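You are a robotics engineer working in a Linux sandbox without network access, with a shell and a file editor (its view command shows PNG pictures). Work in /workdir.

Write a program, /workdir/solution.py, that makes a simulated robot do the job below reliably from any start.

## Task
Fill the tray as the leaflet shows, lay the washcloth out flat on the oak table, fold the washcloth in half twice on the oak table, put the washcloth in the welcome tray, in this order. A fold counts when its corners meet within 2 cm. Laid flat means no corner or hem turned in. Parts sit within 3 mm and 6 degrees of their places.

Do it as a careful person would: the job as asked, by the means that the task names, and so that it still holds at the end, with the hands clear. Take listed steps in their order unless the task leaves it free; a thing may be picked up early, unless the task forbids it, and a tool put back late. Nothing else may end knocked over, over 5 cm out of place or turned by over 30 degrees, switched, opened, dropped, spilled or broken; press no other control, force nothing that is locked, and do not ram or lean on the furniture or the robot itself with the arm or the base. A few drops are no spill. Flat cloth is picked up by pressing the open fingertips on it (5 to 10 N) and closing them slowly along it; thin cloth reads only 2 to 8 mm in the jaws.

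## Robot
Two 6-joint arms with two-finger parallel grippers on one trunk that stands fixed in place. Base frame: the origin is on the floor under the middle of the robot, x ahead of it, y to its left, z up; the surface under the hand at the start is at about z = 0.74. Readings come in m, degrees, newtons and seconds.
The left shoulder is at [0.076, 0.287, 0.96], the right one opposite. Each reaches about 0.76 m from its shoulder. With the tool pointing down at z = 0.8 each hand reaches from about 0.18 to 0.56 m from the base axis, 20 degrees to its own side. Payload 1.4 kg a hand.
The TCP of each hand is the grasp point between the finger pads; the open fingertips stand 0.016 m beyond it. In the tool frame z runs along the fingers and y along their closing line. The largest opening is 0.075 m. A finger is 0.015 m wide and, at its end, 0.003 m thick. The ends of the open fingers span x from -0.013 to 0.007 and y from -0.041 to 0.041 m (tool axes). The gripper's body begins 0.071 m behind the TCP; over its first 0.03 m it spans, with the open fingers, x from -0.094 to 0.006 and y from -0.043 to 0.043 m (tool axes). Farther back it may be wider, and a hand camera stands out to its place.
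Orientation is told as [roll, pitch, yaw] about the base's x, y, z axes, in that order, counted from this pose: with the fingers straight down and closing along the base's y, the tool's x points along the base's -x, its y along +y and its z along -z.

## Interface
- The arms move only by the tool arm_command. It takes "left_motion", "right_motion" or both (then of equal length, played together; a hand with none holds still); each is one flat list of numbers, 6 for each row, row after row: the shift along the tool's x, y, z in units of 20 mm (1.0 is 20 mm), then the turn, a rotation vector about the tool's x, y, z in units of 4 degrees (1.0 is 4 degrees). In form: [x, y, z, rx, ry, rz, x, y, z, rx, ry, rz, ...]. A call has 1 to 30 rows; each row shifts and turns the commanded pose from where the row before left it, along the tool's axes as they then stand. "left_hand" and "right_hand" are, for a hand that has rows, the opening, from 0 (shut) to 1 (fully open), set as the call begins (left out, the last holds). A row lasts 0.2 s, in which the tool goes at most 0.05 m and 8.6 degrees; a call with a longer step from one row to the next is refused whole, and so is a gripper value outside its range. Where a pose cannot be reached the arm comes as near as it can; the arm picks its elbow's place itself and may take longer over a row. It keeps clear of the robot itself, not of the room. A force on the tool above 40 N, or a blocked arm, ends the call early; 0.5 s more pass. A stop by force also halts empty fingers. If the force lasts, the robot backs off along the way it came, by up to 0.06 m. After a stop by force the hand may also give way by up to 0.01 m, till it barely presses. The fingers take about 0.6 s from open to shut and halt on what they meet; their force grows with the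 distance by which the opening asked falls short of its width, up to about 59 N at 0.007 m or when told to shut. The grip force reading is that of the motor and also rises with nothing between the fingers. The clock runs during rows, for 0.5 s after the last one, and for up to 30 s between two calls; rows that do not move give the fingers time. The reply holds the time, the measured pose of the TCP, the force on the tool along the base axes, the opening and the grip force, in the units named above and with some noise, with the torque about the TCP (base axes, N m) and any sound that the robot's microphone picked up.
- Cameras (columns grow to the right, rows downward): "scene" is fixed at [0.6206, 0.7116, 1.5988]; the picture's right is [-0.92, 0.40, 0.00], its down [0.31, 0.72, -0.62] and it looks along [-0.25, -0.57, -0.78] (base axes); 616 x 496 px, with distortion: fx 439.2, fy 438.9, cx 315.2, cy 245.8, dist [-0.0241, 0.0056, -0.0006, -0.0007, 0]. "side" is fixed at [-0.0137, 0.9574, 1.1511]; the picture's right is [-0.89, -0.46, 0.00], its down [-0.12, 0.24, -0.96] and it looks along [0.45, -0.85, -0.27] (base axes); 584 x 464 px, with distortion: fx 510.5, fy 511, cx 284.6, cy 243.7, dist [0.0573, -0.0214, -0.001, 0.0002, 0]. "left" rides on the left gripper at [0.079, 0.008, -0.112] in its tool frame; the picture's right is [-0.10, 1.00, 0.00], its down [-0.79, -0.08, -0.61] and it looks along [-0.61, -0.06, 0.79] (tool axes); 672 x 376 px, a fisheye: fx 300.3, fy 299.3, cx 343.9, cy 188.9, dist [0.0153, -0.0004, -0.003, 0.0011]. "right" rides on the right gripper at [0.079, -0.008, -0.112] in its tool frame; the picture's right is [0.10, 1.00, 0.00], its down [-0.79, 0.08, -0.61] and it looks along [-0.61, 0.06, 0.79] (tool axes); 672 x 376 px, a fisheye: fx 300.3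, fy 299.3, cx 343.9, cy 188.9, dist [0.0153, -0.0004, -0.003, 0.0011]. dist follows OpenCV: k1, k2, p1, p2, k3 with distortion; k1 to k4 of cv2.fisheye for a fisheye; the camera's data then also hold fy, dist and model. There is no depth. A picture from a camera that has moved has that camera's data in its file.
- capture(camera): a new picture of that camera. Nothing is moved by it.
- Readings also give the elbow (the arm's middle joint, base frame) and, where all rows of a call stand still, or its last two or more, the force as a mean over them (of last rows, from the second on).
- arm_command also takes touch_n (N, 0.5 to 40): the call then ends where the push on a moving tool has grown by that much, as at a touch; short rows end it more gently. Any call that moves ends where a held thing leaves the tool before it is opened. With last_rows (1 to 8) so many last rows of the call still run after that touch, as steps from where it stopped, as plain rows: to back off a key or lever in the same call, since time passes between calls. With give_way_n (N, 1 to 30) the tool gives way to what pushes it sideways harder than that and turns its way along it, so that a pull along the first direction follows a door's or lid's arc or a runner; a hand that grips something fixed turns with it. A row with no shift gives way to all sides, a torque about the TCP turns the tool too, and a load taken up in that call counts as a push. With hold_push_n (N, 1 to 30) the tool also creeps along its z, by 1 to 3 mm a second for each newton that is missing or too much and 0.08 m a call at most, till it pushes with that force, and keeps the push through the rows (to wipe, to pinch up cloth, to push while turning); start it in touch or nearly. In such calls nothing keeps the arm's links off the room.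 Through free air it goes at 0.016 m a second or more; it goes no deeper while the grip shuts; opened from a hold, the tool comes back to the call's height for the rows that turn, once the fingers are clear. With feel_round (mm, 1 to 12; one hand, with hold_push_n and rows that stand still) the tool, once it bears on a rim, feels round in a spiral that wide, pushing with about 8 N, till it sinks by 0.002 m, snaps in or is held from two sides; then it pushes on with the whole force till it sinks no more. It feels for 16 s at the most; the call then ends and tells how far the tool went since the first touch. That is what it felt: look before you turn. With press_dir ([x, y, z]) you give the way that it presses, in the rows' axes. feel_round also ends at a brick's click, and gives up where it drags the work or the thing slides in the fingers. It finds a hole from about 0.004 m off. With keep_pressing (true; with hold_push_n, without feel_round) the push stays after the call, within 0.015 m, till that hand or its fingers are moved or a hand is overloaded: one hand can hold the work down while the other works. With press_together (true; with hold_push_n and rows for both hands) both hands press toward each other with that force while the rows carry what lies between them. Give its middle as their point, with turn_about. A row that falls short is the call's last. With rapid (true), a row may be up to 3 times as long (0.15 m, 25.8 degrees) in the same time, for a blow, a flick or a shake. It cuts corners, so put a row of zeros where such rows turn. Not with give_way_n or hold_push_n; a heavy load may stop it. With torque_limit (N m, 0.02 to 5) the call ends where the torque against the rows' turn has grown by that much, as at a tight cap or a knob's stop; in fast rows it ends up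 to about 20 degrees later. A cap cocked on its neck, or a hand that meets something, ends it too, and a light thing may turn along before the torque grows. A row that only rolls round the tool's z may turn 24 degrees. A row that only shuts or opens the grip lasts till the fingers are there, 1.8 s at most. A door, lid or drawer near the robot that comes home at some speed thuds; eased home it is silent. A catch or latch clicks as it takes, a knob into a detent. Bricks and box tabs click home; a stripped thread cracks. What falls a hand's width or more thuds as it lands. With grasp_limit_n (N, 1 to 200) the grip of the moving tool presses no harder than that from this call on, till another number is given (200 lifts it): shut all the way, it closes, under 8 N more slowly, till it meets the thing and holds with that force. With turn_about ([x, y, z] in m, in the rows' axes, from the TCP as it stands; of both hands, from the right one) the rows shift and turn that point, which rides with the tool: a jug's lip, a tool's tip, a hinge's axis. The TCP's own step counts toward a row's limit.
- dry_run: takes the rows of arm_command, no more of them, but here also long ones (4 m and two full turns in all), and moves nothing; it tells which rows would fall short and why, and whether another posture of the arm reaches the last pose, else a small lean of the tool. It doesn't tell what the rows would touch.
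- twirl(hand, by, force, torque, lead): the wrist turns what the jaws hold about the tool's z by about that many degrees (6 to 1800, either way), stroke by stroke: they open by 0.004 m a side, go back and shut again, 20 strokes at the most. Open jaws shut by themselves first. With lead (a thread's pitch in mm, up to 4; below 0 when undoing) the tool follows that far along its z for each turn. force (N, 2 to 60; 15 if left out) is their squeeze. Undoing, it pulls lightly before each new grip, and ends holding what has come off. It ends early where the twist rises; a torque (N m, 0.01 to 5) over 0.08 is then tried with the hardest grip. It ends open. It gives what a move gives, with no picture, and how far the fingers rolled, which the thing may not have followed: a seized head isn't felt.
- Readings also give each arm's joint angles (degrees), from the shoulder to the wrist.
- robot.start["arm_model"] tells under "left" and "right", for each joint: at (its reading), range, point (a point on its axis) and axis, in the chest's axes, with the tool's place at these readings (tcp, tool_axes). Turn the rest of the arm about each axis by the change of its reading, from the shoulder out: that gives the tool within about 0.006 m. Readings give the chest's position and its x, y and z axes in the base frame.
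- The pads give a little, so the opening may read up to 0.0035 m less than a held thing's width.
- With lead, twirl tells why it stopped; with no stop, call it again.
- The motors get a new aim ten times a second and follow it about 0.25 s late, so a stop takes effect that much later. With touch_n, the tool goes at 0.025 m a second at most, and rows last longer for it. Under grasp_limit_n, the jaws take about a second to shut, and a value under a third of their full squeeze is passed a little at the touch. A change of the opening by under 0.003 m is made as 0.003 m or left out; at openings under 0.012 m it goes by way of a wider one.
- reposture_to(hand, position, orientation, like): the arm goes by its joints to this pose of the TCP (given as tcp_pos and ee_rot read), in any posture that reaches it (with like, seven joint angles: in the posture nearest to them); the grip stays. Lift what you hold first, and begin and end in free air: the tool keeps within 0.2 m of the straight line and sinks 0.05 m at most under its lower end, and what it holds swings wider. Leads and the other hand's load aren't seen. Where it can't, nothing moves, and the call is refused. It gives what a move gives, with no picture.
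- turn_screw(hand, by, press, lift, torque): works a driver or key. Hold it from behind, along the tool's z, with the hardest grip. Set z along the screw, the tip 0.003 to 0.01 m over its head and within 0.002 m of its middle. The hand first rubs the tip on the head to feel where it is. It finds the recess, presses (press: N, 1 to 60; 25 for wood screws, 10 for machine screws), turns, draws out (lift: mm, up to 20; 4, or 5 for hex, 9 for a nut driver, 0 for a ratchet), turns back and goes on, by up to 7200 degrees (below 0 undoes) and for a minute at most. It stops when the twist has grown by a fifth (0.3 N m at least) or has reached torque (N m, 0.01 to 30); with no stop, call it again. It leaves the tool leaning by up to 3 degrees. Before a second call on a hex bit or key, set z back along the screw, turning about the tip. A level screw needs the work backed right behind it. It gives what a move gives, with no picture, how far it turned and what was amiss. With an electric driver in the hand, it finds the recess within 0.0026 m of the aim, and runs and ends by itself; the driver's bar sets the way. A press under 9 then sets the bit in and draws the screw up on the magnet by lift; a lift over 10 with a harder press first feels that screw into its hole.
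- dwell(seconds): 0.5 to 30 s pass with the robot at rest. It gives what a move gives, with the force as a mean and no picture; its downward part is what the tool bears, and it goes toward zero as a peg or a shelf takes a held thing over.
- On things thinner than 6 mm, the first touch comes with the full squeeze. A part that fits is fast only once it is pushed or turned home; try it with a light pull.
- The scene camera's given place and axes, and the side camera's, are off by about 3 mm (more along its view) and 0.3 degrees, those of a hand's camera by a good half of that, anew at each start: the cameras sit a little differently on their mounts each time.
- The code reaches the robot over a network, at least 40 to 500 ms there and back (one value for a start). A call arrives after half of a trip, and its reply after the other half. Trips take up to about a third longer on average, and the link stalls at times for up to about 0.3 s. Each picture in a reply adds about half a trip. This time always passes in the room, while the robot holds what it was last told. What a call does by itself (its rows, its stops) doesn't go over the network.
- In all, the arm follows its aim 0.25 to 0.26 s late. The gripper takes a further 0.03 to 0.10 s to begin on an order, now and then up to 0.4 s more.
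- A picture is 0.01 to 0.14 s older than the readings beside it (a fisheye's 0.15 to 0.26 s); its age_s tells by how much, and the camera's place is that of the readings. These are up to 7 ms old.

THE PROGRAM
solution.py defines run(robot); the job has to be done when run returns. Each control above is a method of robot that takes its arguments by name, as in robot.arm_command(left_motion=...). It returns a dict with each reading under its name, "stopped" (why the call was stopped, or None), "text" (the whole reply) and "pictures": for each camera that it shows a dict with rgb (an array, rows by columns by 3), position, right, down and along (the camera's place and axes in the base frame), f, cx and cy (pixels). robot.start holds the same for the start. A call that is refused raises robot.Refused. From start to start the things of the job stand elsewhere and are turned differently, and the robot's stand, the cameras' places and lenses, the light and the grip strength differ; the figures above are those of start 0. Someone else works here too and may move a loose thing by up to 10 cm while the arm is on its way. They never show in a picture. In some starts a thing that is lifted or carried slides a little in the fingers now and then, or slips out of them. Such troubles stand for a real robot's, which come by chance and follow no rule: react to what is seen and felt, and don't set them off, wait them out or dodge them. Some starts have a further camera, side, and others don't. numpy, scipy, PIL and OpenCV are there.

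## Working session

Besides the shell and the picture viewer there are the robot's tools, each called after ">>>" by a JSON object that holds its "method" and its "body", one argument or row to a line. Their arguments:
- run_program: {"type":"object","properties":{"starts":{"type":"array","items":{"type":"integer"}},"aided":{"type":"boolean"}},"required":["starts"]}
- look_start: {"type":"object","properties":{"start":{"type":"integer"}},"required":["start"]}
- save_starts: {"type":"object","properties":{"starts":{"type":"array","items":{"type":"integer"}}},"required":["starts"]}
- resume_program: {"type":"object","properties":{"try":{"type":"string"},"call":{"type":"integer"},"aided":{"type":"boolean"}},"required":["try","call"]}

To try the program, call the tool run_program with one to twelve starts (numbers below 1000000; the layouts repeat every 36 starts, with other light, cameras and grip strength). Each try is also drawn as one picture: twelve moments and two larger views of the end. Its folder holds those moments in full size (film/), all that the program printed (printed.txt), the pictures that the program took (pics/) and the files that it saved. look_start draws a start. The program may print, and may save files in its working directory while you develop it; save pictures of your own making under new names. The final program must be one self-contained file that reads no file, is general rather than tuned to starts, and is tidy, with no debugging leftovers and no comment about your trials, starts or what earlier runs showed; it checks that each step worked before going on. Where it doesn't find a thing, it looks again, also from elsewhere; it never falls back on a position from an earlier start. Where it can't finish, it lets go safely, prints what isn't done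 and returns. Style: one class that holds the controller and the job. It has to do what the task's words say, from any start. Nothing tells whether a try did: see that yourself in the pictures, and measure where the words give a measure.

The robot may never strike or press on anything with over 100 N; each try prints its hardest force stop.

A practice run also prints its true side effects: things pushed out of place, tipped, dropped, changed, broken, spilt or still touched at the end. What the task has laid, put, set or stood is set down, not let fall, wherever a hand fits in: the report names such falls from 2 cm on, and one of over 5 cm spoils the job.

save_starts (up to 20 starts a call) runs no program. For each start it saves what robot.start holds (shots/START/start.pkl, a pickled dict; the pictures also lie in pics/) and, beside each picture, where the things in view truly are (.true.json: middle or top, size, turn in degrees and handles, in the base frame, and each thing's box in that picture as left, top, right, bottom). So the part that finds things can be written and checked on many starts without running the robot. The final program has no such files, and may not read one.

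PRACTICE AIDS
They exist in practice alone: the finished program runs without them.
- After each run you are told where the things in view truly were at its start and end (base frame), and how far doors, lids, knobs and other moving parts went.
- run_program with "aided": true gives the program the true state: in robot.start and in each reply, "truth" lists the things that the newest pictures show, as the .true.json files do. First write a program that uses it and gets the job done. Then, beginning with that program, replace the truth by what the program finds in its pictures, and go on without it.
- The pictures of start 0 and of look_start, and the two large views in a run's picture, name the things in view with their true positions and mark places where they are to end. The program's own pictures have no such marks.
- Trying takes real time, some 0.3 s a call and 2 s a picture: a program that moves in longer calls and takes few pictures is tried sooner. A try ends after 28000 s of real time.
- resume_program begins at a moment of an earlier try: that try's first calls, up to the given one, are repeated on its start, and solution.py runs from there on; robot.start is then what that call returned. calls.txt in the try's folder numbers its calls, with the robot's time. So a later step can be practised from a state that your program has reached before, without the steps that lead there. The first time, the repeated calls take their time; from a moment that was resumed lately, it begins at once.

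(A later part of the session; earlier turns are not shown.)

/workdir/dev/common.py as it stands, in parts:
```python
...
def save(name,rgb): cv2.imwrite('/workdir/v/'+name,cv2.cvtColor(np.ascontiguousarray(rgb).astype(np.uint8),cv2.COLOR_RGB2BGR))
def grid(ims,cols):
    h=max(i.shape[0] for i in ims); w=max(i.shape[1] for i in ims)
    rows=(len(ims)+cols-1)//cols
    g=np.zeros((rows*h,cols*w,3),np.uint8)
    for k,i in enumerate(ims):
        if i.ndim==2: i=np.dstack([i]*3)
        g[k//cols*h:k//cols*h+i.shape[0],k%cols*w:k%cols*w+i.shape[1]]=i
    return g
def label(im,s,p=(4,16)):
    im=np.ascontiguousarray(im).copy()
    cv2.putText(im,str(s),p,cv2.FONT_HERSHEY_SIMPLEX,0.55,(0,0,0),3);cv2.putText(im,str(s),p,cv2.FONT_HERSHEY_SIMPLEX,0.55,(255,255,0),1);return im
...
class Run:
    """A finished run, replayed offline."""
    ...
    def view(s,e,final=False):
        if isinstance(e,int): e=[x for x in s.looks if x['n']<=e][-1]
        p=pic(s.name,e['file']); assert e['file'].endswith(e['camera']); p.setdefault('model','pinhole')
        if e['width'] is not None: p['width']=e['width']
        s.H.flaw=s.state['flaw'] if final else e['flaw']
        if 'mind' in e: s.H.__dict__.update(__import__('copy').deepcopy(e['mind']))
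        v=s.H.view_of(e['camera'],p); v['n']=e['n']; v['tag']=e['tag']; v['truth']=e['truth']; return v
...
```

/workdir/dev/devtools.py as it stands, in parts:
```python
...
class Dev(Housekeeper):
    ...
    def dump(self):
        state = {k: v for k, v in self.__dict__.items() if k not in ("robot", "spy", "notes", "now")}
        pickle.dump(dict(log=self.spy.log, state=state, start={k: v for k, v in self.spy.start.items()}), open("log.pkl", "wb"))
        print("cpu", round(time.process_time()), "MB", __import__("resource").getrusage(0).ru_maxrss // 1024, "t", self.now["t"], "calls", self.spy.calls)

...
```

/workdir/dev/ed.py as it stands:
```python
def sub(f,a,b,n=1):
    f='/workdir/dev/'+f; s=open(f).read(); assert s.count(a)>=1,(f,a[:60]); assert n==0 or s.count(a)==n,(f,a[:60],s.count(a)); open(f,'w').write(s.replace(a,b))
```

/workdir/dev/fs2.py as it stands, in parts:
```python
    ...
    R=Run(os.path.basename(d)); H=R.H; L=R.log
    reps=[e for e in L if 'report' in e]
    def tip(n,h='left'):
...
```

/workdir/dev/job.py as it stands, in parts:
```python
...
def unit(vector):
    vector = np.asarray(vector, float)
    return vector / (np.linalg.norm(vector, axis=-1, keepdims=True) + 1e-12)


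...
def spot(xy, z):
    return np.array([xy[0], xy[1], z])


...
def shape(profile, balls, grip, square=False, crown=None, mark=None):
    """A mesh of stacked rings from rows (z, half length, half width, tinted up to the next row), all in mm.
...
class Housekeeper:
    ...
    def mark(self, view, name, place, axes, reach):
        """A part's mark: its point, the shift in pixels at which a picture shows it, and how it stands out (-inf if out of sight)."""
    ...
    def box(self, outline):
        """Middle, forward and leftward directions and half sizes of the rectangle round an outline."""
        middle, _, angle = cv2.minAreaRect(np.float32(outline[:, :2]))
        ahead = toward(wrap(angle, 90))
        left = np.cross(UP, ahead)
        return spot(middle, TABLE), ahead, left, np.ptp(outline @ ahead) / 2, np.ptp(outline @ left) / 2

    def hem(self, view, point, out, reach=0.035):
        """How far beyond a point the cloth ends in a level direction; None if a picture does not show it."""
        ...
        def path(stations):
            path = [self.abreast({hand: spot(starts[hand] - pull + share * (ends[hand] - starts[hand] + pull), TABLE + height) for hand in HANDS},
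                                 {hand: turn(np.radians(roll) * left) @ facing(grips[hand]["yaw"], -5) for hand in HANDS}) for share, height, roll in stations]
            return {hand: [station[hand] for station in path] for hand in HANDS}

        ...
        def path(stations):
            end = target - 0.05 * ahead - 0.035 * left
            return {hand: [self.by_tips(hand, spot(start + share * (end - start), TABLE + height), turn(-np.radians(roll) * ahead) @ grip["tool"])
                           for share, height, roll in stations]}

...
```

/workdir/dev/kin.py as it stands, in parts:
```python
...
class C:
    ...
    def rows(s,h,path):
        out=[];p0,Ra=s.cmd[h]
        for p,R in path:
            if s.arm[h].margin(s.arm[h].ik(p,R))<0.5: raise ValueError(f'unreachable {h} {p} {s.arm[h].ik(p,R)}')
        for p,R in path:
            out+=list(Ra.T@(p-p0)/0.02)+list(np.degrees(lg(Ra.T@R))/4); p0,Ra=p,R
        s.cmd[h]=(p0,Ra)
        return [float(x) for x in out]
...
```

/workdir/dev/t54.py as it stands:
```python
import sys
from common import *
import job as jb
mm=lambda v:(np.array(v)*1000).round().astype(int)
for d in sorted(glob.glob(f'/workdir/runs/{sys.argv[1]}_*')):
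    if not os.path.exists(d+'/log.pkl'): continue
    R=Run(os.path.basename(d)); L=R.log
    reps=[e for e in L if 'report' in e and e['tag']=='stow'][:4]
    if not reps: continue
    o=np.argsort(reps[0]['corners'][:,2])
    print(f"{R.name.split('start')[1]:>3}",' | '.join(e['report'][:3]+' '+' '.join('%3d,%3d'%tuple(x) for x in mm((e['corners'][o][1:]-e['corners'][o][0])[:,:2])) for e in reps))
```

View /workdir/v/a.png

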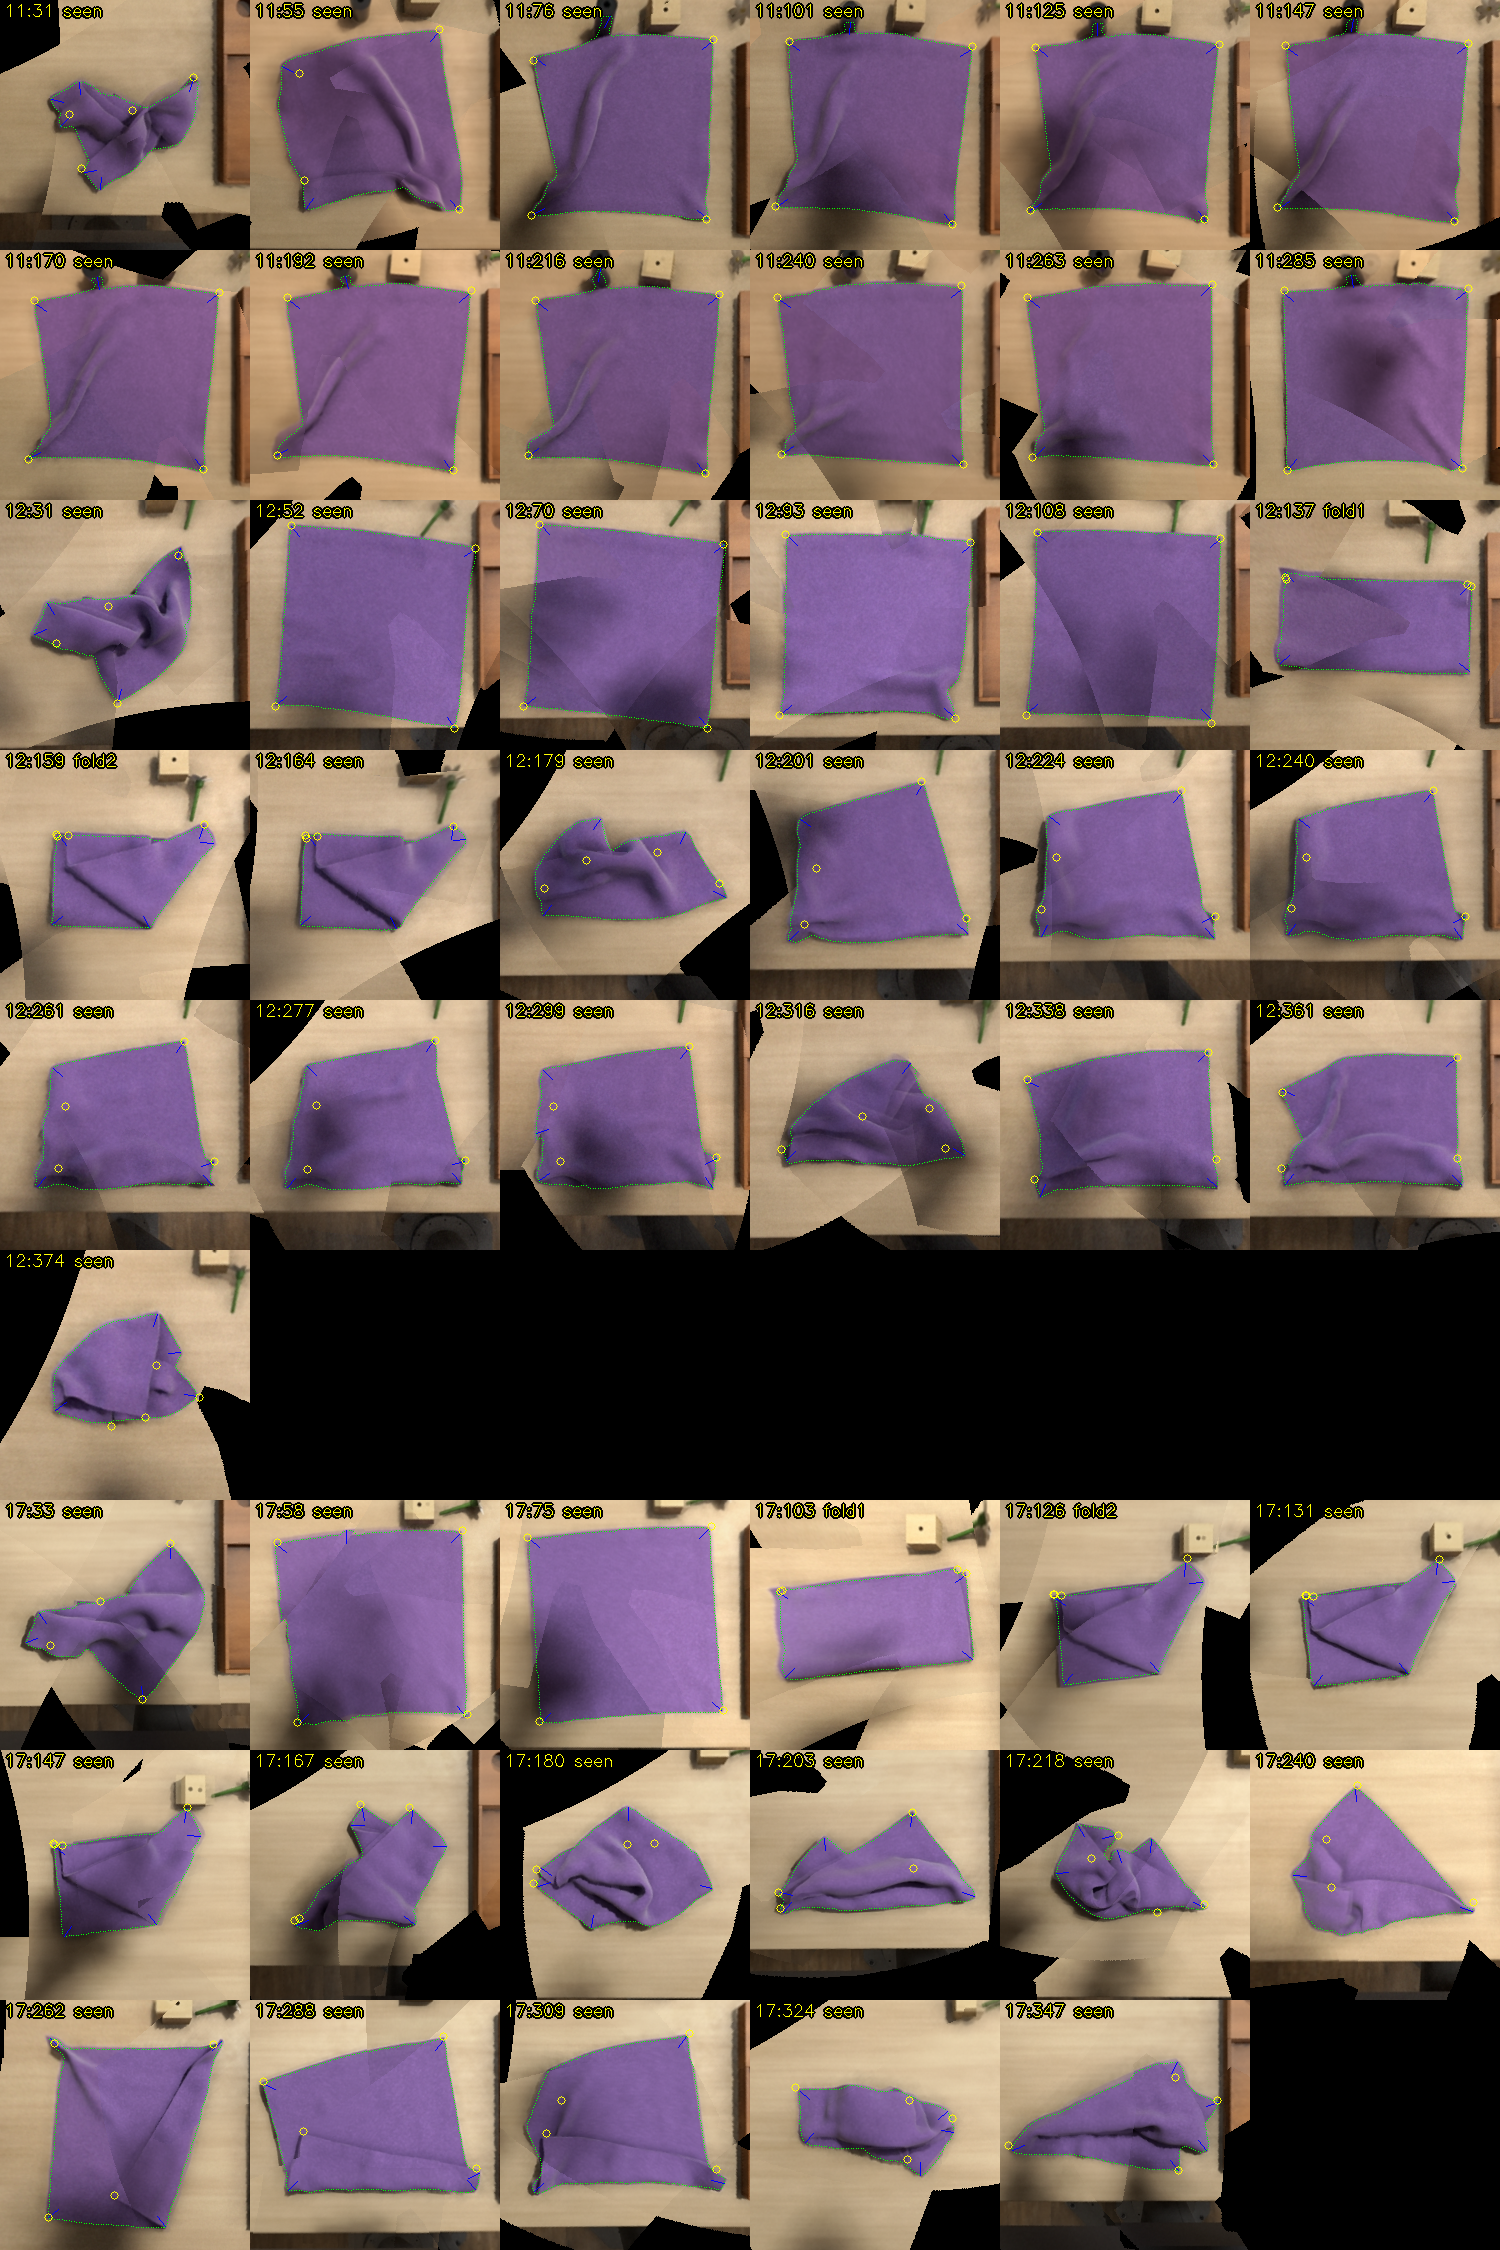

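```bash
cd /workdir/dev; python3 - <<'EOF'
from ed import sub
for f in ('fs1.py','fs2.py'): sub(f,"reps=[e for e in L if 'report' in e]","reps=[e for e in L if 'report' in e and e['report']!='short']")
EOF
python3 fs1.py 039 | tail -26; python3 fs2.py 039; python3 t54.py 039; grep -h -A1 "pinched.*\(left\|right\)" /workdir/runs/039_*/notes.txt | sed -e 's/open.*//' | paste - - - | head -20; grep -h "stowed" /workdir/runs/039_*/notes.txt | sed -e 's/open.*//'
```

```text
l   0  16 -17 -2 |  -3  12 -0 2.4 |  -1   4 | -29 -11 13  17 |  -6  11 -3 |  24  14 |  -2   2 |  -3   1 15
l   1  17 -20 -3 |   1  17  1 3.7 |  -2   2 | -29 -11 11  13 |  -0  15 -3 |  32  14 |   1  -0 |   2   3 17
l  12  13 -18 -2 |  -3  13  3 3.2 |   1   2 | -25  -9 16  18 |  -3  12 -0 |  29  11 |   0   0 |   4   2 11
l  16  18 -21 -6 |  -4  15 -2 2.6 |   0   1 | -23 -14 14  15 |  -3  17 16 |  20  14 |  -1  -0 |  -2   1 13
l  17   8 -23 -5 |  -9  14  4 3.4 |  -1  -1 | -28 -14 14  18 |  -9  12 -0 |  27  16 |   0   0 |  -1   2 12
l  19  18 -24 -9 | -16  20 -1 4.6 |  -1   0 | -32 -11 16  17 | -20  12 -4 |  39  18 |  -1   1 |   8   6 14
l  23  24 -20  0 |  -2  16 -1 5.3 |   4   3 | -31  -9 16  14 |  -1  11 -5 |  29  10 |   0   0 |  -2   1 15
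l  24  12 -16 -3 |  -1   6 -10 2.0 |  -4  -1 | -26  -9 14  14 |   4   4 -5 |  24  -1 |   0   0 |  -2 -10 11
l  28  11 -17 -1 |   3  16 -3 5.0 |  -7   2 | -41  -9 17  15 |   4  15 -4 |  40  12 |  -2   1 |   1   2 15
l  33  17 -17 -8 |   0  18 -2 5.1 |  -1   0 | -34 -11 15  15 |  -1  16 -2 |  32  12 |   1  -1 |  -2   2 13
l  34   9 -14 -4 |   1  14  0 3.7 |  -1   3 | -26  -9 21  17 |   1  12 -2 |  29  14 |   0   0 |   2   5 13
mean  15 -19 |  -3  15 |  -1   1 | -29 -11 |  -3  12 |  30  12 |  -0   0 |   0   1
sd   4   3 |   5   3 |   3   2 |   5   2 |   7   3 |   6   5 |   1   1 |   3   4
r   0  19  16 -3 |  -1 -15 -3 3.6 |  -2  -8 | -37  19 12   2 |  -3 -11 -7 |  34 -15 |   1  -1 |  -4   5  9
r   1  11  20 -5 |  -5 -20 -1 3.0 |   2   1 | -23  27 16   5 |  -6 -19 -1 |  27 -19 |   0   0 |   4   8 13
r  12  17  16 -3 |  -2 -10  6 3.5 |   4  -0 | -28  25 15   2 |  -4  -9  2 |  31 -17 |   0   0 |   3   7 12
r  16  14  20 -4 |   1  -3 12 3.6 |   4   1 | -27  28 15   9 |   1  -7  8 |  30 -19 |   0   0 |   3   9  8
r  17  15  21  1 |   1 -18 -2 5.2 |   3   1 | -32  27 17   1 |   2 -18 -3 |  39 -12 |   0   1 |   7  14  9
r  19  16  18  1 |  -0 -16 -3 2.4 |   4   2 | -25  29  8   2 |  -1 -14  1 |  12 -10 |  -2   0 | -11  19  6
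r  23   9  16 -1 |   2  -7 11 2.4 |   0  -2 | -27  25 16   5 |   4  -8  9 |  21 -18 |   0   0 |  -5   7  8
r  24  11  17 -4 |   2 -13  7 2.4 |  -2   1 | -30  22 12   2 |   0 -12  1 |  14 -15 |  -1   0 | -15   7 10
r  28  22  19 -0 |  -7 -20 -1 4.0 |  -0   0 | -25  27 16  13 |  -5 -19 -4 |  30 -20 |   0   0 |   5   7  9
r  33  18  19 -2 |  -0 -10 11 3.5 |   9   1 | -21  23 11   6 |   1 -12  6 |  25 -18 |   2   0 |   2   5 15
r  34  19  23 -3 |  -2 -15 13 3.7 |   2   2 | -25  28 17   9 |   1 -14  9 |  37 -19 |  -1   0 |  12  10 15
mean  16  19 |  -1 -13 |   2   0 | -27  25 |  -1 -13 |  27 -17 |  -0   0 |   0   9
sd   4   2 |   3   5 |   3   3 |   4   3 |   3   4 |   8   3 |   1   0 |   8   4
   NR-FR | tip-FR(flat) | held FR-tip  NR-tip w | found-FL | over tip-FL roll pitch | final FR-tip NR-tip | FL moved | FR-FL NR-FL NL-FL
  0  -3   5 | -50  26 -1 |  38 -23 -1  40 -16 12 6.8 |  10   4 | -43 -30 16 -42  13 |  50  23  42  34 |   1  -0 |   5  -8 ,  -3   4 ,   0   1
  1   4   8 | -42  26  1 |  35 -11 -1  33 -16 18 7.4 |  18   4 | -31 -31 18 -40  24 |  41  22  42  39 |   0   0 |   9  -9 ,  11   8 ,   6   3
 12   3   7 | -39  20  2 |  37 -24 -12  43 -13  5 2.9 |   9   2 | -40 -30 22 -44   3 |  67 -204  42  13 |   0   0 |  28 -234 ,   3 -17 ,   4   2
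 16   3   9 | -38  18  1 |  30 -23 -9  40 -11 11 4.3 |   2   8 | -47 -29 21 -42  19 |  47   3  42  19 |   0   0 |   0 -26 ,  -4 -10 ,  -3   2
 17   7  13 | -42  22 -0 |  46 -18 -10  42 -13  6 3.0 |   4   5 | -47 -31 20 -42  14 |  83 -186  44  19 |   0   0 |  37 -217 ,  -3 -12 ,   0   2
 19 -11  18 | -51  25 -6 |  38 -25  3  34  -0 21 5.3 |  15   5 | -34 -25 23 -43  10 |  52  21  38  25 |   0   0 |  18  -5 ,   4  -0 ,   9   6
 23  -5   7 | -51  26  3 |  40 -25 -10  39 -13 17 7.3 |  16   4 | -36 -31 22 -41  24 |  48  23  38  32 |  -4   8 |  16 -16 ,   6  -7 ,  -1   1
 24 -15   7 | -58  27 -3 |  47 -23  6  33 -13 21 7.1 |  10  -3 | -42 -36 21 -42  14 |  56  20  40  35 |   0   0 |  14 -16 ,  -2  -1 ,   0  -9
 28   5   7 | -35  23  2 |  15 -23  2  35 -10  7 5.0 |  14   5 | -34 -31 23 -39  28 |  31  19  38  34 |   0   0 |  -3 -12 ,   4   2 ,   2   3
 33   2   5 | -36  24  4 |  24 -21 -8  36  -1  5 5.5 |   8   6 | -40 -28 23 -43  14 |  44  15  46  27 |   0   0 |   4 -13 ,   6  -1 ,  -1   2
 34  12  10 | -23  32  3 |  15 -11 -7  30  -6 23 5.1 |  22  11 | -23 -26 27 -32  39 |  19  22  32  34 |   0   0 |  -4  -4 ,   9   9 ,   5   5
mean  -0   9 | -42  24 |  33 -21 |  37 -10 |  12   5 | -38 -30 |  49 -20 |  40  28 |  -0   1 |  11 -51 |   3  -2 |   2   2
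sd   8   4 |   9   3 |  10   5 |   4   5 |   6   3 |   7   3 |  16  83 |   4   8 |   1   2 |  12  83 |   5   8 |   4   4
  0 bef   0,  1  -3,  4   6, -7 | pin   0,  1  -3,  4   4, -7 | in  -1, -9  -3, -6   5,-14 | sto  -2, -8  -3, -5   4,-14
  1 bef   6,  3  11,  8   9, -9 | pin   7,  3  11,  7   8,-10 | in   3,-10  10, -7   8,-20 | sto   4,-10  11, -7  11,-24
 16 bef  -3,  2  -5,-10  -1,-26 | pin  -3,  2  -5,-10  -1,-25 | in  -5,  2  -5, -9  -3,-17 | sto  -4,  2  -4, -8  -1,-20
 19 bef   9,  6   4,  0  18, -4 | pin   9,  5  -1, -3  10, -6 | in   7, -5   1,-13  11,-15 | sto   6, -4   1,-12  12,-14
 23 bef  -1,  1   6, -7  16,-16 | pin  -2,  1   6, -6  13,-11 | in -10, -6   1,-10  13,-16 | sto -10, -6   1,-10  15,-17
 24 bef   0, -9  -2, -1  14,-16 | pin  -1, -9  -4, -2  13,-17 | in  -1,-18  -6,-12  13,-25 | sto  -1,-18  -6,-11  14,-29
 28 bef   2,  3   4,  2  -4,-12 | pin   2,  3   5,  1  -5,-12 | in   1,  1   5,  2  -5, -6 | sto   1,  1   6,  2  -3, -9
 33 bef  -1,  2   6, -1   3,-13 | pin  -1,  2   6, -2   3,-13 | in  -5, -8   3, -8   0,-18 | sto  -5, -9   4, -9   1,-20
 34 bef   5,  5   9,  9  -4, -4 | pin   5,  5   8,  8  -9, -4 | in   5,  3   8,  7  -9, -3 | sto   5,  4   9,  7  -9, -3
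[156 t=340] pinched left -5 0.1196 0.3285 	[159 t=349] in [-1. -1. -1.] 	--
[188 t=482] pinched right -20 0.02598 0.3017 	[190 t=489] in [ 2. -2.  0.] 	--
[164 t=381] pinched right -20 0.08006 0.2921 	[166 t=388] in [ 2. -2. -0.] 	--
[204 t=423] pinched left -5 0.1249 0.3186 	[207 t=431] in [-0. -2. -1.] 	--
[188 t=424] pinched right -20 0.07419 0.3255 	[190 t=431] in [ 1. -2. -0.] 	--
[159 t=325] pinched right -35 0.03392 0.3055 	[161 t=332] in [ 2. -3. -0.] 	--
[177 t=360] pinched right -15 0.0162 0.3113 	[179 t=366] in [ 1. -2.  0.] 	--
[162 t=307] pinched right -30 0.06255 0.2891 	[164 t=313] in [ 3. -2. -0.] 	--
[190 t=403] pinched right -15 0.07214 0.3205 	[192 t=410] in [ 2. -2. -0.] 	
[171 t=378] stowed [154.     145.8646] -0.01316 0 
[199 t=509] stowed [159.0368 149.9165] -0.006307 -1.036 
[175 t=403] stowed [149.409  152.6566] -0.01583 1.201 
[217 t=448] stowed [154. 142.] -0.0174 0 
[199 t=450] stowed [157.6675 146.7274] -0.002056 10.3 
[170 t=345] stowed [164.0202 153.6535] -0.004893 -0.9977 
[188 t=377] stowed [150.5767 148.3235] -0.005333 2.367 
[173 t=324] stowed [153.2907 149.4809] -0.008094 2.493 
[201 t=427] stowed [149.9999 150.    ] -0.01665 0 
```

```bash
cd /workdir/dev; cat > t56.py <<'EOF'
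import sys
from common import *
import job as jb
mm=lambda v:(np.array(v)*1000).round().astype(int)
for d in sorted(sum([glob.glob(f'/workdir/runs/{a}_*') for a in sys.argv[1].split(',')],[])):
    if not os.path.exists(d+'/log.pkl'): continue
    R=Run(os.path.basename(d)); L=R.log
    reps=[e for e in L if 'report' in e and e['tag']=='stow'][:4]
    if len(reps)<4 or reps[2]['report']!='in': continue
    o=np.argsort(reps[0]['corners'][:,2])
    def st(n): return [e for e in L if e['n']<=n and 'pose' in e][-1]
    e=st(reps[1]['n']); h='left' if e['reply']['left_gripper_width']<.03 else 'right'
    tips=[(lambda p:p[0]+.016*p[1][:,2])(st(reps[1]['n']-k)['pose'][h]) for k in (3,2,1)]
    rel=lambda e:(e['corners'][o][1:]-e['corners'][o][0])[:,1]
    tr=[x['truth']['welcome tray top']['top'] for x in reps]
    print(R.name[:3],f"{R.name.split('start')[1]:>3}",h[0],'w %.1f %.1f'%(e['reply'][h+'_gripper_width']*1000,st(reps[2]['n'])['reply'][h+'_gripper_width']*1000),'tip z',mm([t[2]-.74 for t in tips]),'tip y from corner',mm(tips[0][1]-reps[0]['corners'][o[0],1]),'stack moved',mm(reps[1]['corners'][o[0],1]-reps[0]['corners'][o[0],1]),'shear',mm(rel(reps[3])-rel(reps[0])),'tray',mm(np.array(tr[2])-tr[1])[:2],mm(np.array(tr[3])-tr[2])[:2])
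EOF
python3 t56.py 034,039,038
```

```text
034   0 r w 10.4 10.0 tip z [ 9 10 19] tip y from corner -128 stack moved -11 shear [-15 -13 -12] tray [  56 -144] [ 14 -19]
034   1 r w 11.1 11.1 tip z [ 8  9 19] tip y from corner -117 stack moved -28 shear [-22 -23 -21] tray [0 0] [0 0]
034  12 l w 10.9 10.6 tip z [10 11 20] tip y from corner -113 stack moved -14 shear [ -8  -8 -20] tray [ 32 -82] [0 0]
034  16 r w 11.6 11.1 tip z [ 9 10 20] tip y from corner -109 stack moved -28 shear [ -5 -14 -14] tray [0 0] [0 0]
034  17 r w 9.4 8.8 tip z [ 9 10 19] tip y from corner -122 stack moved -7 shear [-16 -18 -16] tray [ 1 -9] [0 0]
034  19 r w 9.9 9.7 tip z [ 9 11 23] tip y from corner -133 stack moved -11 shear [-7 -3  6] tray [  60 -144] [ 11 -13]
034  23 r w 10.9 10.6 tip z [ 9  9 20] tip y from corner -118 stack moved -19 shear [-10 -11 -14] tray [0 0] [0 0]
034  24 r w 11.2 11.2 tip z [ 8 10 22] tip y from corner -123 stack moved -16 shear [-17 -22 -25] tray [0 0] [0 0]
034  28 r w 10.2 10.2 tip z [11 12 24] tip y from corner -122 stack moved -16 shear [ -9 -10  -6] tray [  5 -17] [0 0]
034  33 r w 11.7 10.5 tip z [10 11 21] tip y from corner -126 stack moved -16 shear [ -9 -18 -22] tray [0 0] [0 0]
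034  34 r w 11.6 11.2 tip z [ 9 10 18] tip y from corner -127 stack moved -23 shear [-7 -8 -6] tray [0 0] [0 0]
039   0 l w 10.0 10.0 tip z [ 7  7 16] tip y from corner -132 stack moved -12 shear [-9 -9 -7] tray [0 0] [0 0]
039   1 r w 10.4 10.0 tip z [ 8  8 18] tip y from corner -120 stack moved -19 shear [-13 -15 -15] tray [0 0] [0 0]
039  16 r w 12.8 12.2 tip z [ 9  9 18] tip y from corner -130 stack moved -22 shear [0 2 6] tray [0 0] [0 0]
039  19 l w 10.6 10.3 tip z [ 6  9 18] tip y from corner -129 stack moved -17 shear [-10 -12 -10] tray [0 0] [0 0]
039  23 r w 9.9 9.5 tip z [ 9 10 20] tip y from corner -129 stack moved -16 shear [-7 -3 -1] tray [0 0] [0 0]
039  24 r w 9.9 9.5 tip z [ 9 10 22] tip y from corner -129 stack moved -21 shear [ -9 -10 -13] tray [0 0] [0 0]
039  28 r w 12.5 11.9 tip z [10 11 19] tip y from corner -121 stack moved -18 shear [-2  0  3] tray [0 0] [0 0]
039  33 r w 10.1 9.7 tip z [ 9  9 21] tip y from corner -123 stack moved -12 shear [-11  -8  -7] tray [0 0] [0 0]
039  34 r w 11.6 10.2 tip z [ 9 10 22] tip y from corner -126 stack moved -17 shear [-1 -2  1] tray [0 0] [0 0]
```

```bash
cd /workdir/dev; cat > t57.py <<'EOF'
import sys
from common import *
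import job as jb
ims=[]; rows={'fold1':[],'fold2':[]}
for d in sorted(sum([glob.glob(f'/workdir/runs/{a}_*') for a in sys.argv[1].split(',')],[])):
    R=Run(os.path.basename(d)); H=R.H; L=R.log
    reps=[e for e in L if 'report' in e]
    def tip(n,h):
        e=[e for e in L if e['n']<n and 'pose' in e][-1]; p,Rr=e['pose'][h]; return p+.016*Rr[:,2],e['reply'][h+'_gripper_width']
    for k,e in enumerate(reps):
        if e['report']=='short' and k+2<len(reps) and reps[k+1]['report']=='over':
            F=reps[k-2]['corners']
            if e['tag']=='fold1':
                a=np.arctan2(*(F-F.mean(0))[:,[1,0]].T); o=np.argsort((a-np.pi/2)%(2*np.pi)); F=F[o]
                ah=jb.unit(jb.spot(F[2]+F[3]-F[0]-F[1],0)); le=np.cross(jb.UP,ah)
                jobs=[('left',[0],3,ah,le,.009),('right',[1],2,ah,-le,.009)]
            else:
                o=np.argsort(F[:,1]); o=np.r_[o[:2][np.argsort(F[o[:2],2])],o[2:][np.argsort(F[o[2:],2])]]; F=F[o]
                le=jb.unit(jb.spot(F[2]-F[0],0)); jobs=[('left',[0,1],2,le,np.cross(le,jb.UP),.015)]
            B,O,E=(reps[k+i]['corners'][o] for i in range(3))
            for h,ns,fa,al,out,z in jobs:
                r=[]
                for rep,S in ((e,B),(reps[k+1],O)):
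                    v=R.view([x for x in R.looks if x['n']<rep['n'] and x['camera']==h][-1])
                    p=jb.spot(S[fa]-.148*al-.03*out,.74+z); b=H.hem(v,p,-al,.045)
                    t,w=tip(rep['n'],h)
                    r+=[np.nan if b is None else 148+b*1000,(t-S[fa])@al*1000,(t[2]-.74)*1000]
                    if rep is e: ims.append(label(cv2.resize(mark(H,v,[p-(b or 0)*al,S[fa]])[:290],None,fx=.7,fy=.7,interpolation=cv2.INTER_AREA),f"{R.name[9:]} {e['tag']} {h}"))
                rows[e['tag']].append((R.name[9:],h,r+[w*1000]+[(E[n]-E[fa])@al*1000 for n in ns]))
for t in rows:
    print(t,'D_B tip_B z_B  D_C tip_C z_C  w miss')
    for n,h,r in rows[t]: print(f'{n:>3}',h[0],' '.join('%5.0f'%x for x in r[:6]),'%4.1f'%r[6],' '.join('%4.0f'%x for x in r[7:]))
save('a.png',grid(ims[:15],3)); pickle.dump(rows,open('/tmp/rows.pkl','wb'))
EOF
python3 t57.py 039
```

```text
fold1 D_B tip_B z_B  D_C tip_C z_C  w miss
  0 l   140   -38    26   141   -29    19  2.4   -3
  0 r   145   -46    28   143   -37    15  3.6   -4
  1 l   138   -42    30   144   -29    20  3.3    2
  1 r   144   -36    32   144   -23    20  2.6    4
 12 l   141   -37    29   141   -25    19  2.9    4
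 12 r   145   -38    32   150   -28    18  3.5    3
 16 l   135   -35    29   137   -23    17  2.4   -2
 16 r   145   -42    30   149   -27    18  3.6    3
 17 l   154   -42    29   143   -28    17  3.4   -1
 17 r   145   -46    32   144   -32    20  5.1    7
 19 l   133   -41    31   135   -32    19  4.4    8
 19 r   154   -37    24   160   -25    15  2.4  -11
 23 l   150   -43    30   140   -31    19  5.1   -2
 23 r   162   -38    31   150   -27    19  2.2   -5
 24 l   144   -39    29   146   -26    18  2.0   -2
 24 r   161   -41    31   167   -30    16  2.4  -15
 28 l   154   -50    30   149   -41    20  5.0    1
 28 r   144   -43    31   150   -25    19  3.6    5
 33 l   153   -47    29   139   -34    19  4.7   -2
 33 r   140   -39    29   140   -21    14  3.5    2
 34 l   146   -41    35   145   -26    24  3.7    2
 34 r   143   -39    31   144   -25    20  3.7   12
fold2 D_B tip_B z_B  D_C tip_C z_C  w miss
  0 l   167   -41    31   154   -30    21  5.2   -8    4
  1 l   161   -43    35   188   -31    23  6.3   -9    8
 12 l   164   -44    35   175   -30    25  2.6 -234  -17
 16 l   169   -43    35   174   -29    24  3.7  -26  -10
 17 l   168   -46    35   145   -31    23  2.9 -217  -12
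 19 l   158   -41    38   149   -25    26  5.1   -5   -0
 23 l   141   -43    35   nan   -31    25  6.6  -16   -7
 24 l   160   -49    36   158   -36    25  6.1  -16   -1
 28 l   nan   -45    37   nan   -31    26  4.6  -12    2
 33 l   172   -41    36   154   -28    26  5.1  -13   -1
 34 l   nan   -40    42   nan   -26    30  4.8   -4    9
```

View /workdir/v/a.png

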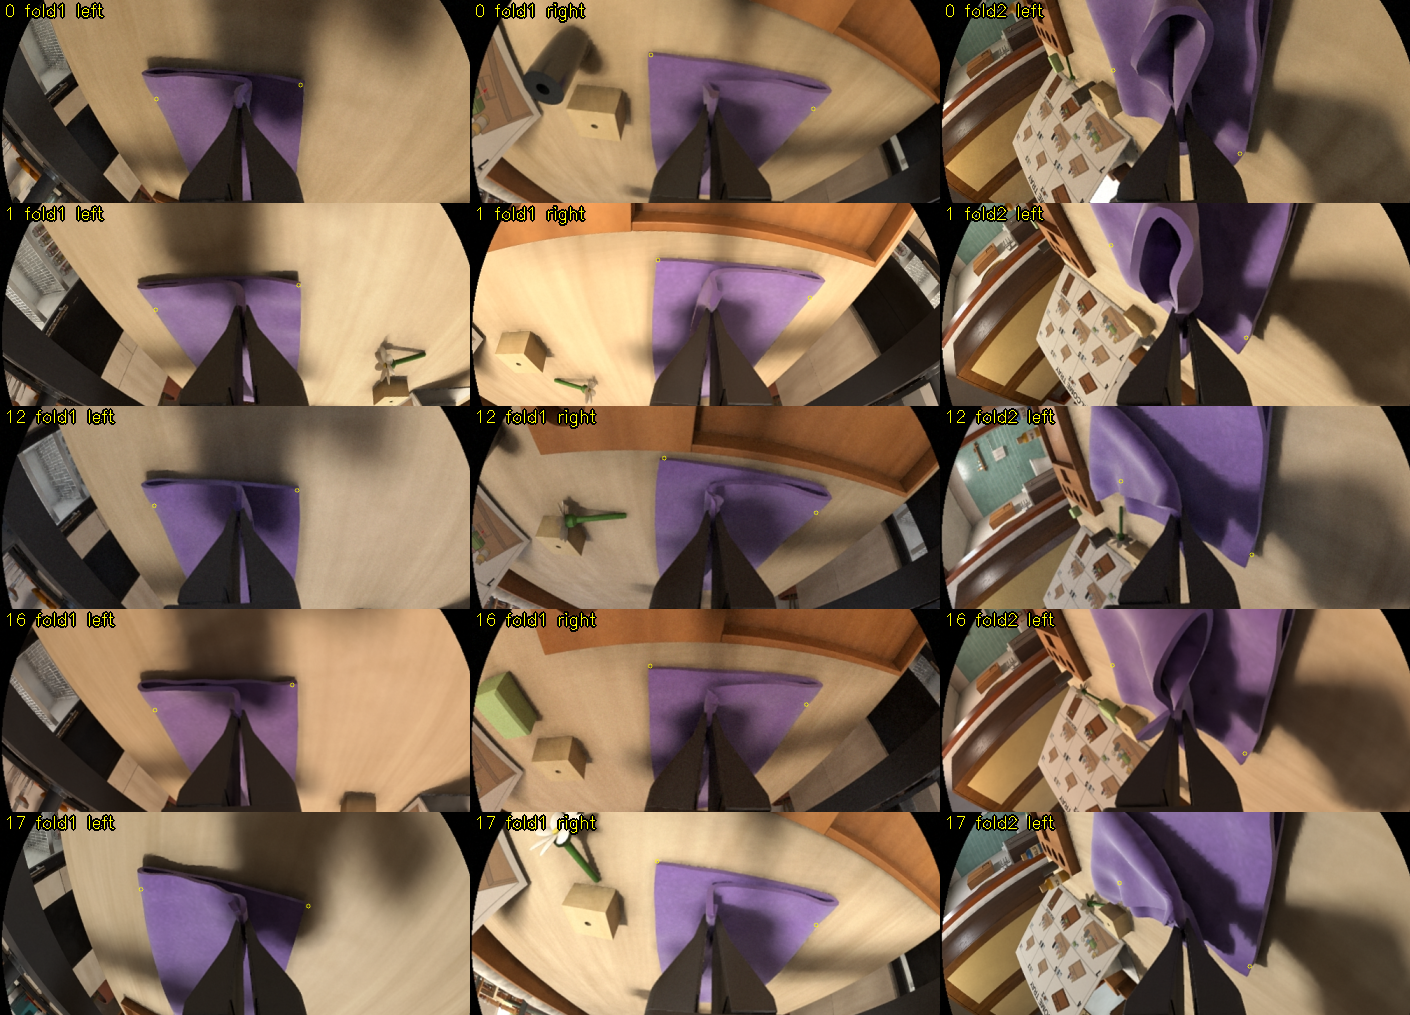

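```bash
cd /workdir/dev; cat > t58.py <<'EOF'
import sys
from common import *
import job as jb
rows=[]
for d in sorted(sum([glob.glob(f'/workdir/runs/{a}_*') for a in sys.argv[1].split(',')],[])):
    R=Run(os.path.basename(d)); H=R.H; L=R.log
    reps=[e for e in L if 'report' in e]
    def tip(n,h):
        e=[e for e in L if e['n']<n and 'pose' in e][-1]; p,Rr=e['pose'][h]; return p+.016*Rr[:,2],e['reply'][h+'_gripper_width']
    for k,e in enumerate(reps):
        if e['report']=='short' and e['tag']=='fold1' and k+2<len(reps) and reps[k+1]['report']=='over':
            F=reps[k-2]['corners']
            a=np.arctan2(*(F-F.mean(0))[:,[1,0]].T); o=np.argsort((a-np.pi/2)%(2*np.pi)); F=F[o]
            ah=jb.unit(jb.spot(F[2]+F[3]-F[0]-F[1],0)); le=np.cross(jb.UP,ah)
            B,O,E=(reps[k+i]['corners'][o] for i in range(3))
            for h,n,fa,out in (('left',0,3,le),('right',1,2,-le)):
                r=[]
                for rep,S in ((e,B),(reps[k+1],O)):
                    v=R.view([x for x in R.looks if x['n']<rep['n'] and x['camera']==h][-1])
                    c=jb.spot(S[fa]-.008*out,.744); f=H.hem(v,c,ah,.025)
                    b=H.hem(v,jb.spot(c-.148*ah-.012*out,.749),-ah,.035)
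                    t,w=tip(rep['n'],h)
                    r+=[np.nan if f is None else f*1000,np.nan if b is None else 148+b*1000,(t-S[fa])@ah*1000,(t[2]-.74)*1000]
                rows.append(r+[w*1000,h=='right',(E[n]-E[fa])@ah*1000])
                print(f'{R.name[9:]:>3}',h[0],' '.join('%5.0f'%x for x in r),'%4.1f'%(w*1000),'%4.0f'%rows[-1][-1])
A=np.array(rows,float); A=A[np.isfinite(A).all(1)]
def fit(name,*cols):
    X=np.c_[(np.ones(len(A)),)+tuple(c-c.mean() for c in cols)]; c=np.linalg.lstsq(X,A[:,-1],rcond=None)[0]; print(name,c,[round(x.mean(),1) for x in cols],'sd %.1f of %.1f'%(np.sqrt(((A[:,-1]-X@c)**2).sum()/(len(A)-X.shape[1])),A[:,-1].std()),len(A))
adv=A[:,6]-A[:,2]
fit('B',A[:,0]+A[:,1],adv); fit('B side',A[:,0]+A[:,1],adv,A[:,9]); fit('B sep',A[:,0],A[:,1],adv,A[:,9]); fit('B w',A[:,0]+A[:,1],A[:,6],A[:,9],A[:,8]); fit('w',A[:,6],A[:,9],A[:,8])
fit('C',A[:,4]+A[:,5]); fit('C side',A[:,4]+A[:,5],A[:,9]); fit('C sep',A[:,4],A[:,5],A[:,9])
EOF
python3 t58.py 039
```

```text
  0 l     3   142   -38    26     4   144   -29    19  2.4   -3
  0 r     3   147   -46    28     3   145   -37    15  3.6   -4
  1 l     2   138   -42    30     1   146   -29    20  3.3    2
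  1 r     2   146   -36    32     2   146   -23    20  2.6    4
 12 l     2   145   -37    29     2   147   -25    19  2.9    4
 12 r     4   146   -38    32     4   151   -28    18  3.5    3
 16 l     5   137   -35    29     4   141   -23    17  2.4   -2
 16 r     2   147   -42    30     2   151   -27    18  3.6    3
 17 l    -2   155   -42    29    -2   147   -28    17  3.4   -1
 17 r     2   145   -46    32     1   149   -32    20  5.1    7
 19 l     5   136   -41    31     4   137   -32    19  4.4    8
 19 r     6   154   -37    24     5   151   -25    15  2.4  -11
 23 l     3   152   -43    30     4   143   -31    19  5.1   -2
 23 r    -0   163   -38    31    -0   150   -27    19  2.2   -5
 24 l     1   144   -39    29     1   149   -26    18  2.0   -2
 24 r     2   161   -41    31     1   165   -30    16  2.4  -15
 28 l    -2   155   -50    30    -3   151   -41    20  5.0    1
 28 r     1   146   -43    31     1   153   -25    19  3.6    5
 33 l    -0   155   -47    29     1   141   -34    19  4.7   -2
 33 r     3   141   -39    29     3   142   -21    14  3.5    2
 34 l    -0   148   -41    35    -0   149   -26    24  3.7    2
 34 r     4   143   -39    31     3   143   -25    20  3.7   12
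B [ 0.27  -0.603  0.431] [np.float64(148.6), np.float64(12.5)] sd 4.5 of 5.9 22
B side [ 0.27  -0.654  0.313  1.754] [np.float64(148.6), np.float64(12.5), np.float64(0.5)] sd 4.5 of 5.9 22
B sep [ 0.27  -1.517 -0.772  0.049  3.404] [np.float64(1.6), np.float64(147.0), np.float64(12.5), np.float64(0.5)] sd 4.5 of 5.9 22
B w [ 0.27  -0.585  0.347  2.241  3.688] [np.float64(148.6), np.float64(-28.3), np.float64(0.5), np.float64(3.4)] sd 3.6 of 5.9 22
w [ 0.27   0.761 -0.572  5.015] [np.float64(-28.3), np.float64(0.5), np.float64(3.4)] sd 4.9 of 5.9 22
C [ 0.27 -0.61] [np.float64(148.2)] sd 5.2 of 5.9 22
C side [ 0.27  -0.811  4.033] [np.float64(148.2), np.float64(0.5)] sd 5.0 of 5.9 22
C sep [ 0.27  -1.11  -0.825  4.355] [np.float64(1.4), np.float64(146.8), np.float64(0.5)] sd 5.1 of 5.9 22
```

```bash
cd /workdir/dev; cat > t59.py <<'EOF'
import sys
from common import *
import job as jb
rows=[]; ims=[]
def ext(o,origin,along,across,lo,hi):
    p=o-origin; m=(p@across>lo)&(p@across<hi); return (p[m]@along).max()*1000
for d in sorted(sum([glob.glob(f'/workdir/runs/{a}_*') for a in sys.argv[1].split(',')],[])):
    if not os.path.exists(d+'/log.pkl'): continue
    R=Run(os.path.basename(d)); H=R.H; L=R.log
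    reps=[e for e in L if 'report' in e and e['report'] in ('fold1','fold2')]
    for a,b in zip(reps,reps[1:]):
        if a['report']=='fold1' and b['report']=='fold2':
            F=a['corners']; o=np.argsort(F[:,1]); o=np.r_[o[:2][np.argsort(F[o[:2],2])],o[2:][np.argsort(F[o[2:],2])]]; F=F[o]; E=b['corners'][o]
            mid,ah,le,dep,ln=H.box(a['outline']); c=mid+dep*ah+ln*le; M=np.array([ah,le])*1000
            m=[M@(E[k]-E[2]) for k in (0,1,3)]
            if np.abs(m).max()>45: continue
            f=lambda o:[ext(o,c,ah,le,-.04,-.02),ext(o,c,le,ah,-.04,-.02),ext(o,c,-ah,le,-.05,-.03),ext(o,c,le,ah,-.13,-.11),ext(o,c,-le,ah,-.04,-.02),ext(o,c,-le,ah,-.13,-.11)]
            f1,f2=np.array(f(a['outline'])),np.array(f(b['outline']))
            rows.append(np.r_[f2[:4]-f1[:4],f2[4]+f1[1],f2[5]+f1[3],f1[4]+f1[1],np.ravel(m)])
            print(R.name[:3],f'{R.name[9:]:>3}',' '.join('%4.0f'%x for x in rows[-1][:7]),'|',' '.join('%4.0f'%x for x in rows[-1][7:]),'| moved',(M@(E[2]-F[2])).round())
A=np.array(rows)
def fit(name,y,*cols):
    X=np.c_[(np.ones(len(A)),)+tuple(c-c.mean() for c in cols)]; c=np.linalg.lstsq(X,y,rcond=None)[0]; print(name,c,[round(float(x.mean()),1) for x in cols],'sd %.1f of %.1f'%(np.sqrt(((y-X@c)**2).sum()/(len(A)-X.shape[1])),y.std()),len(A))
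for n,k in (('FR',7),('NR',9)):
    fit(n+' y',A[:,k+1],A[:,4]); fit(n+' y',A[:,k+1],A[:,4],A[:,1]); fit(n+' y',A[:,k+1],A[:,4],A[:,1],A[:,6],A[:,5])
    fit(n+' x',A[:,k],A[:,0],A[:,2]);fit(n+' x',A[:,k],A[:,0],A[:,2],A[:,4]-A[:,5])
EOF
python3 t59.py 024,034,039
```

```text
024   0   -1   -3    4   -2  155  158  299 |   -4   -6   -2    4  -10    1 | moved [ -2. -10.]
024   1   12    4   -2    5  156  145  296 |   16  -14   19    5   11   -5 | moved [-3. -8.]
024   1    8    6    2    4  152  146  300 |    2  -11    2    7    0   -6 | moved [ 0. -9.]
024  11   -4   -5    4    2  153  149  300 |   -6  -12   -7   -1  -10    1 | moved [-1. -7.]
024  12   11    3    4   -5  146  148  294 |   -8  -12    9   -3   -2   -4 | moved [-1. -4.]
024  12   -0   12    6   -5  149  154  289 |   -9   -2  -14   16   -4   -7 | moved [  2. -10.]
024  16    3   -6    6    1  153  149  295 |   -8  -22    8  -12   -3   -3 | moved [-4. -8.]
024  17    5    3    0   -0  152  150  299 |    1   10   -4   17   -3    2 | moved [  2. -14.]
024  23   12    2   -1    4  156  146  292 |   24  -23   19   -4   13   -5 | moved [ 0. -8.]
024  23    6    1    2  -11  156  165  295 |   25   -0   12  -18   13   -5 | moved [ -0. -12.]
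024  28   10    0    1    5  149  144  293 |   14  -24   26  -16   14   -9 | moved [-2. -0.]
024  33    2   -4    0   -6  156  156  296 |   10  -16   12   -0    8   -4 | moved [-3. -8.]
024  33    3   -2    2  -11  158  159  298 |    6  -18   -1    5    3   -9 | moved [  1. -11.]
024  34   -4    4    2   -6  146  152  296 |  -16  -20   -6   -6  -19    7 | moved [ 1. -1.]
034   0    8  -10   -4  -13  159  158  305 |   -4   -2    1   -1   -1    5 | moved [ 3. -9.]
034   1    4   -2   -3   -9  158  157  302 |    1   -6    9    7   12    5 | moved [ 2. -2.]
034  11    2   -5   -2   -4  156  157  303 |  -22   -6   -2    6    2    7 | moved [ 1. -5.]
034  12    6   -7   -1   -8  156  155  299 |   -4   -5   13   -1   17   -3 | moved [ 5. -8.]
034  16    4  -17   -6  -14  168  166  304 |  -18   -3   -6    7   -8    8 | moved [  8. -16.]
034  17    1    3    8   -2  152  151  308 |  -25   22   -3   18   -8   15 | moved [ 0. -5.]
034  19   -0  -14    3  -10  165  159  301 |   10  -21    5   -9    7    3 | moved [  3. -15.]
034  23    6   -4    0   -6  158  152  303 |   -0    3    5   11    4    9 | moved [ 3. -8.]
034  24    3   -8    4  -10  162  164  304 |  -18   -9  -11   -2   -5   10 | moved [ 1. -6.]
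034  28   18   -4   -1   -1  160  151  299 |   23  -19   19   -0    9   -2 | moved [ 1. -8.]
034  33    4  -10   -1  -12  161  161  299 |  -12   -6    4    1    2    6 | moved [ 2. -8.]
034  34    8   -6   -0  -10  160  156  304 |   -5   -4   11    8    5    8 | moved [ 1. -5.]
039   0    8    1    2   -7  151  148  298 |    5   -8   -3    4    0    1 | moved [1. 2.]
039   1    6   -2    4   -2  153  149  299 |    9   -9   11    8    6    3 | moved [ 1. -3.]
039  16    2   -8   -2  -16  164  167  302 |    0  -26   -5  -10   -3    2 | moved [ 1. -8.]
039  19    8   -4    6   10  150  142  302 |   18   -4    4   -0    9    6 | moved [ 3. -8.]
039  23   19   -2    2   -8  152  158  296 |   17  -15    6   -7   -1    1 | moved [-3.  1.]
039  24   15   -6    0   -6  158  152  300 |   14  -16   -2   -1    0   -9 | moved [ 0. -6.]
039  28    0   -7   -2   -9  159  157  299 |   -3  -12    4    2    2    3 | moved [  7. -11.]
039  33   13   -8   -4  -12  155  151  299 |    3  -13    6   -1   -1    2 | moved [ 2. -7.]
039  34    9   -5   -2   -8  159  154  301 |   -4   -4   10    8    5    5 | moved [ 1. -8.]
FR y [-9.485 -0.116] [155.8] sd 10.0 of 9.7 35
FR y [-9.485  0.252  0.422] [155.8, -3.1] sd 10.0 of 9.7 35
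FR y [-9.485 -0.418  0.931  1.976  0.354] [155.8, -3.1, 299.1, 153.9] sd 7.6 of 9.7 35
FR x [0.91  1.462 0.434] [5.8, 0.9] sd 10.8 of 12.9 35
FR x [0.91  1.334 0.457 0.425] [5.8, 0.9, 1.9] sd 10.8 of 12.9 35
NR y [ 1.233 -0.06 ] [155.8] sd 8.6 of 8.4 35
NR y [1.233 0.711 0.885] [155.8, -3.1] sd 8.1 of 8.4 35
NR y [ 1.233  0.725  1.257  1.345 -0.269] [155.8, -3.1, 299.1, 153.9] sd 6.8 of 8.4 35
NR x [ 4.321  0.849 -0.201] [5.8, 0.9] sd 7.8 of 8.9 35
NR x [ 4.321  0.669 -0.168  0.594] [5.8, 0.9, 1.9] sd 7.5 of 8.9 35
```

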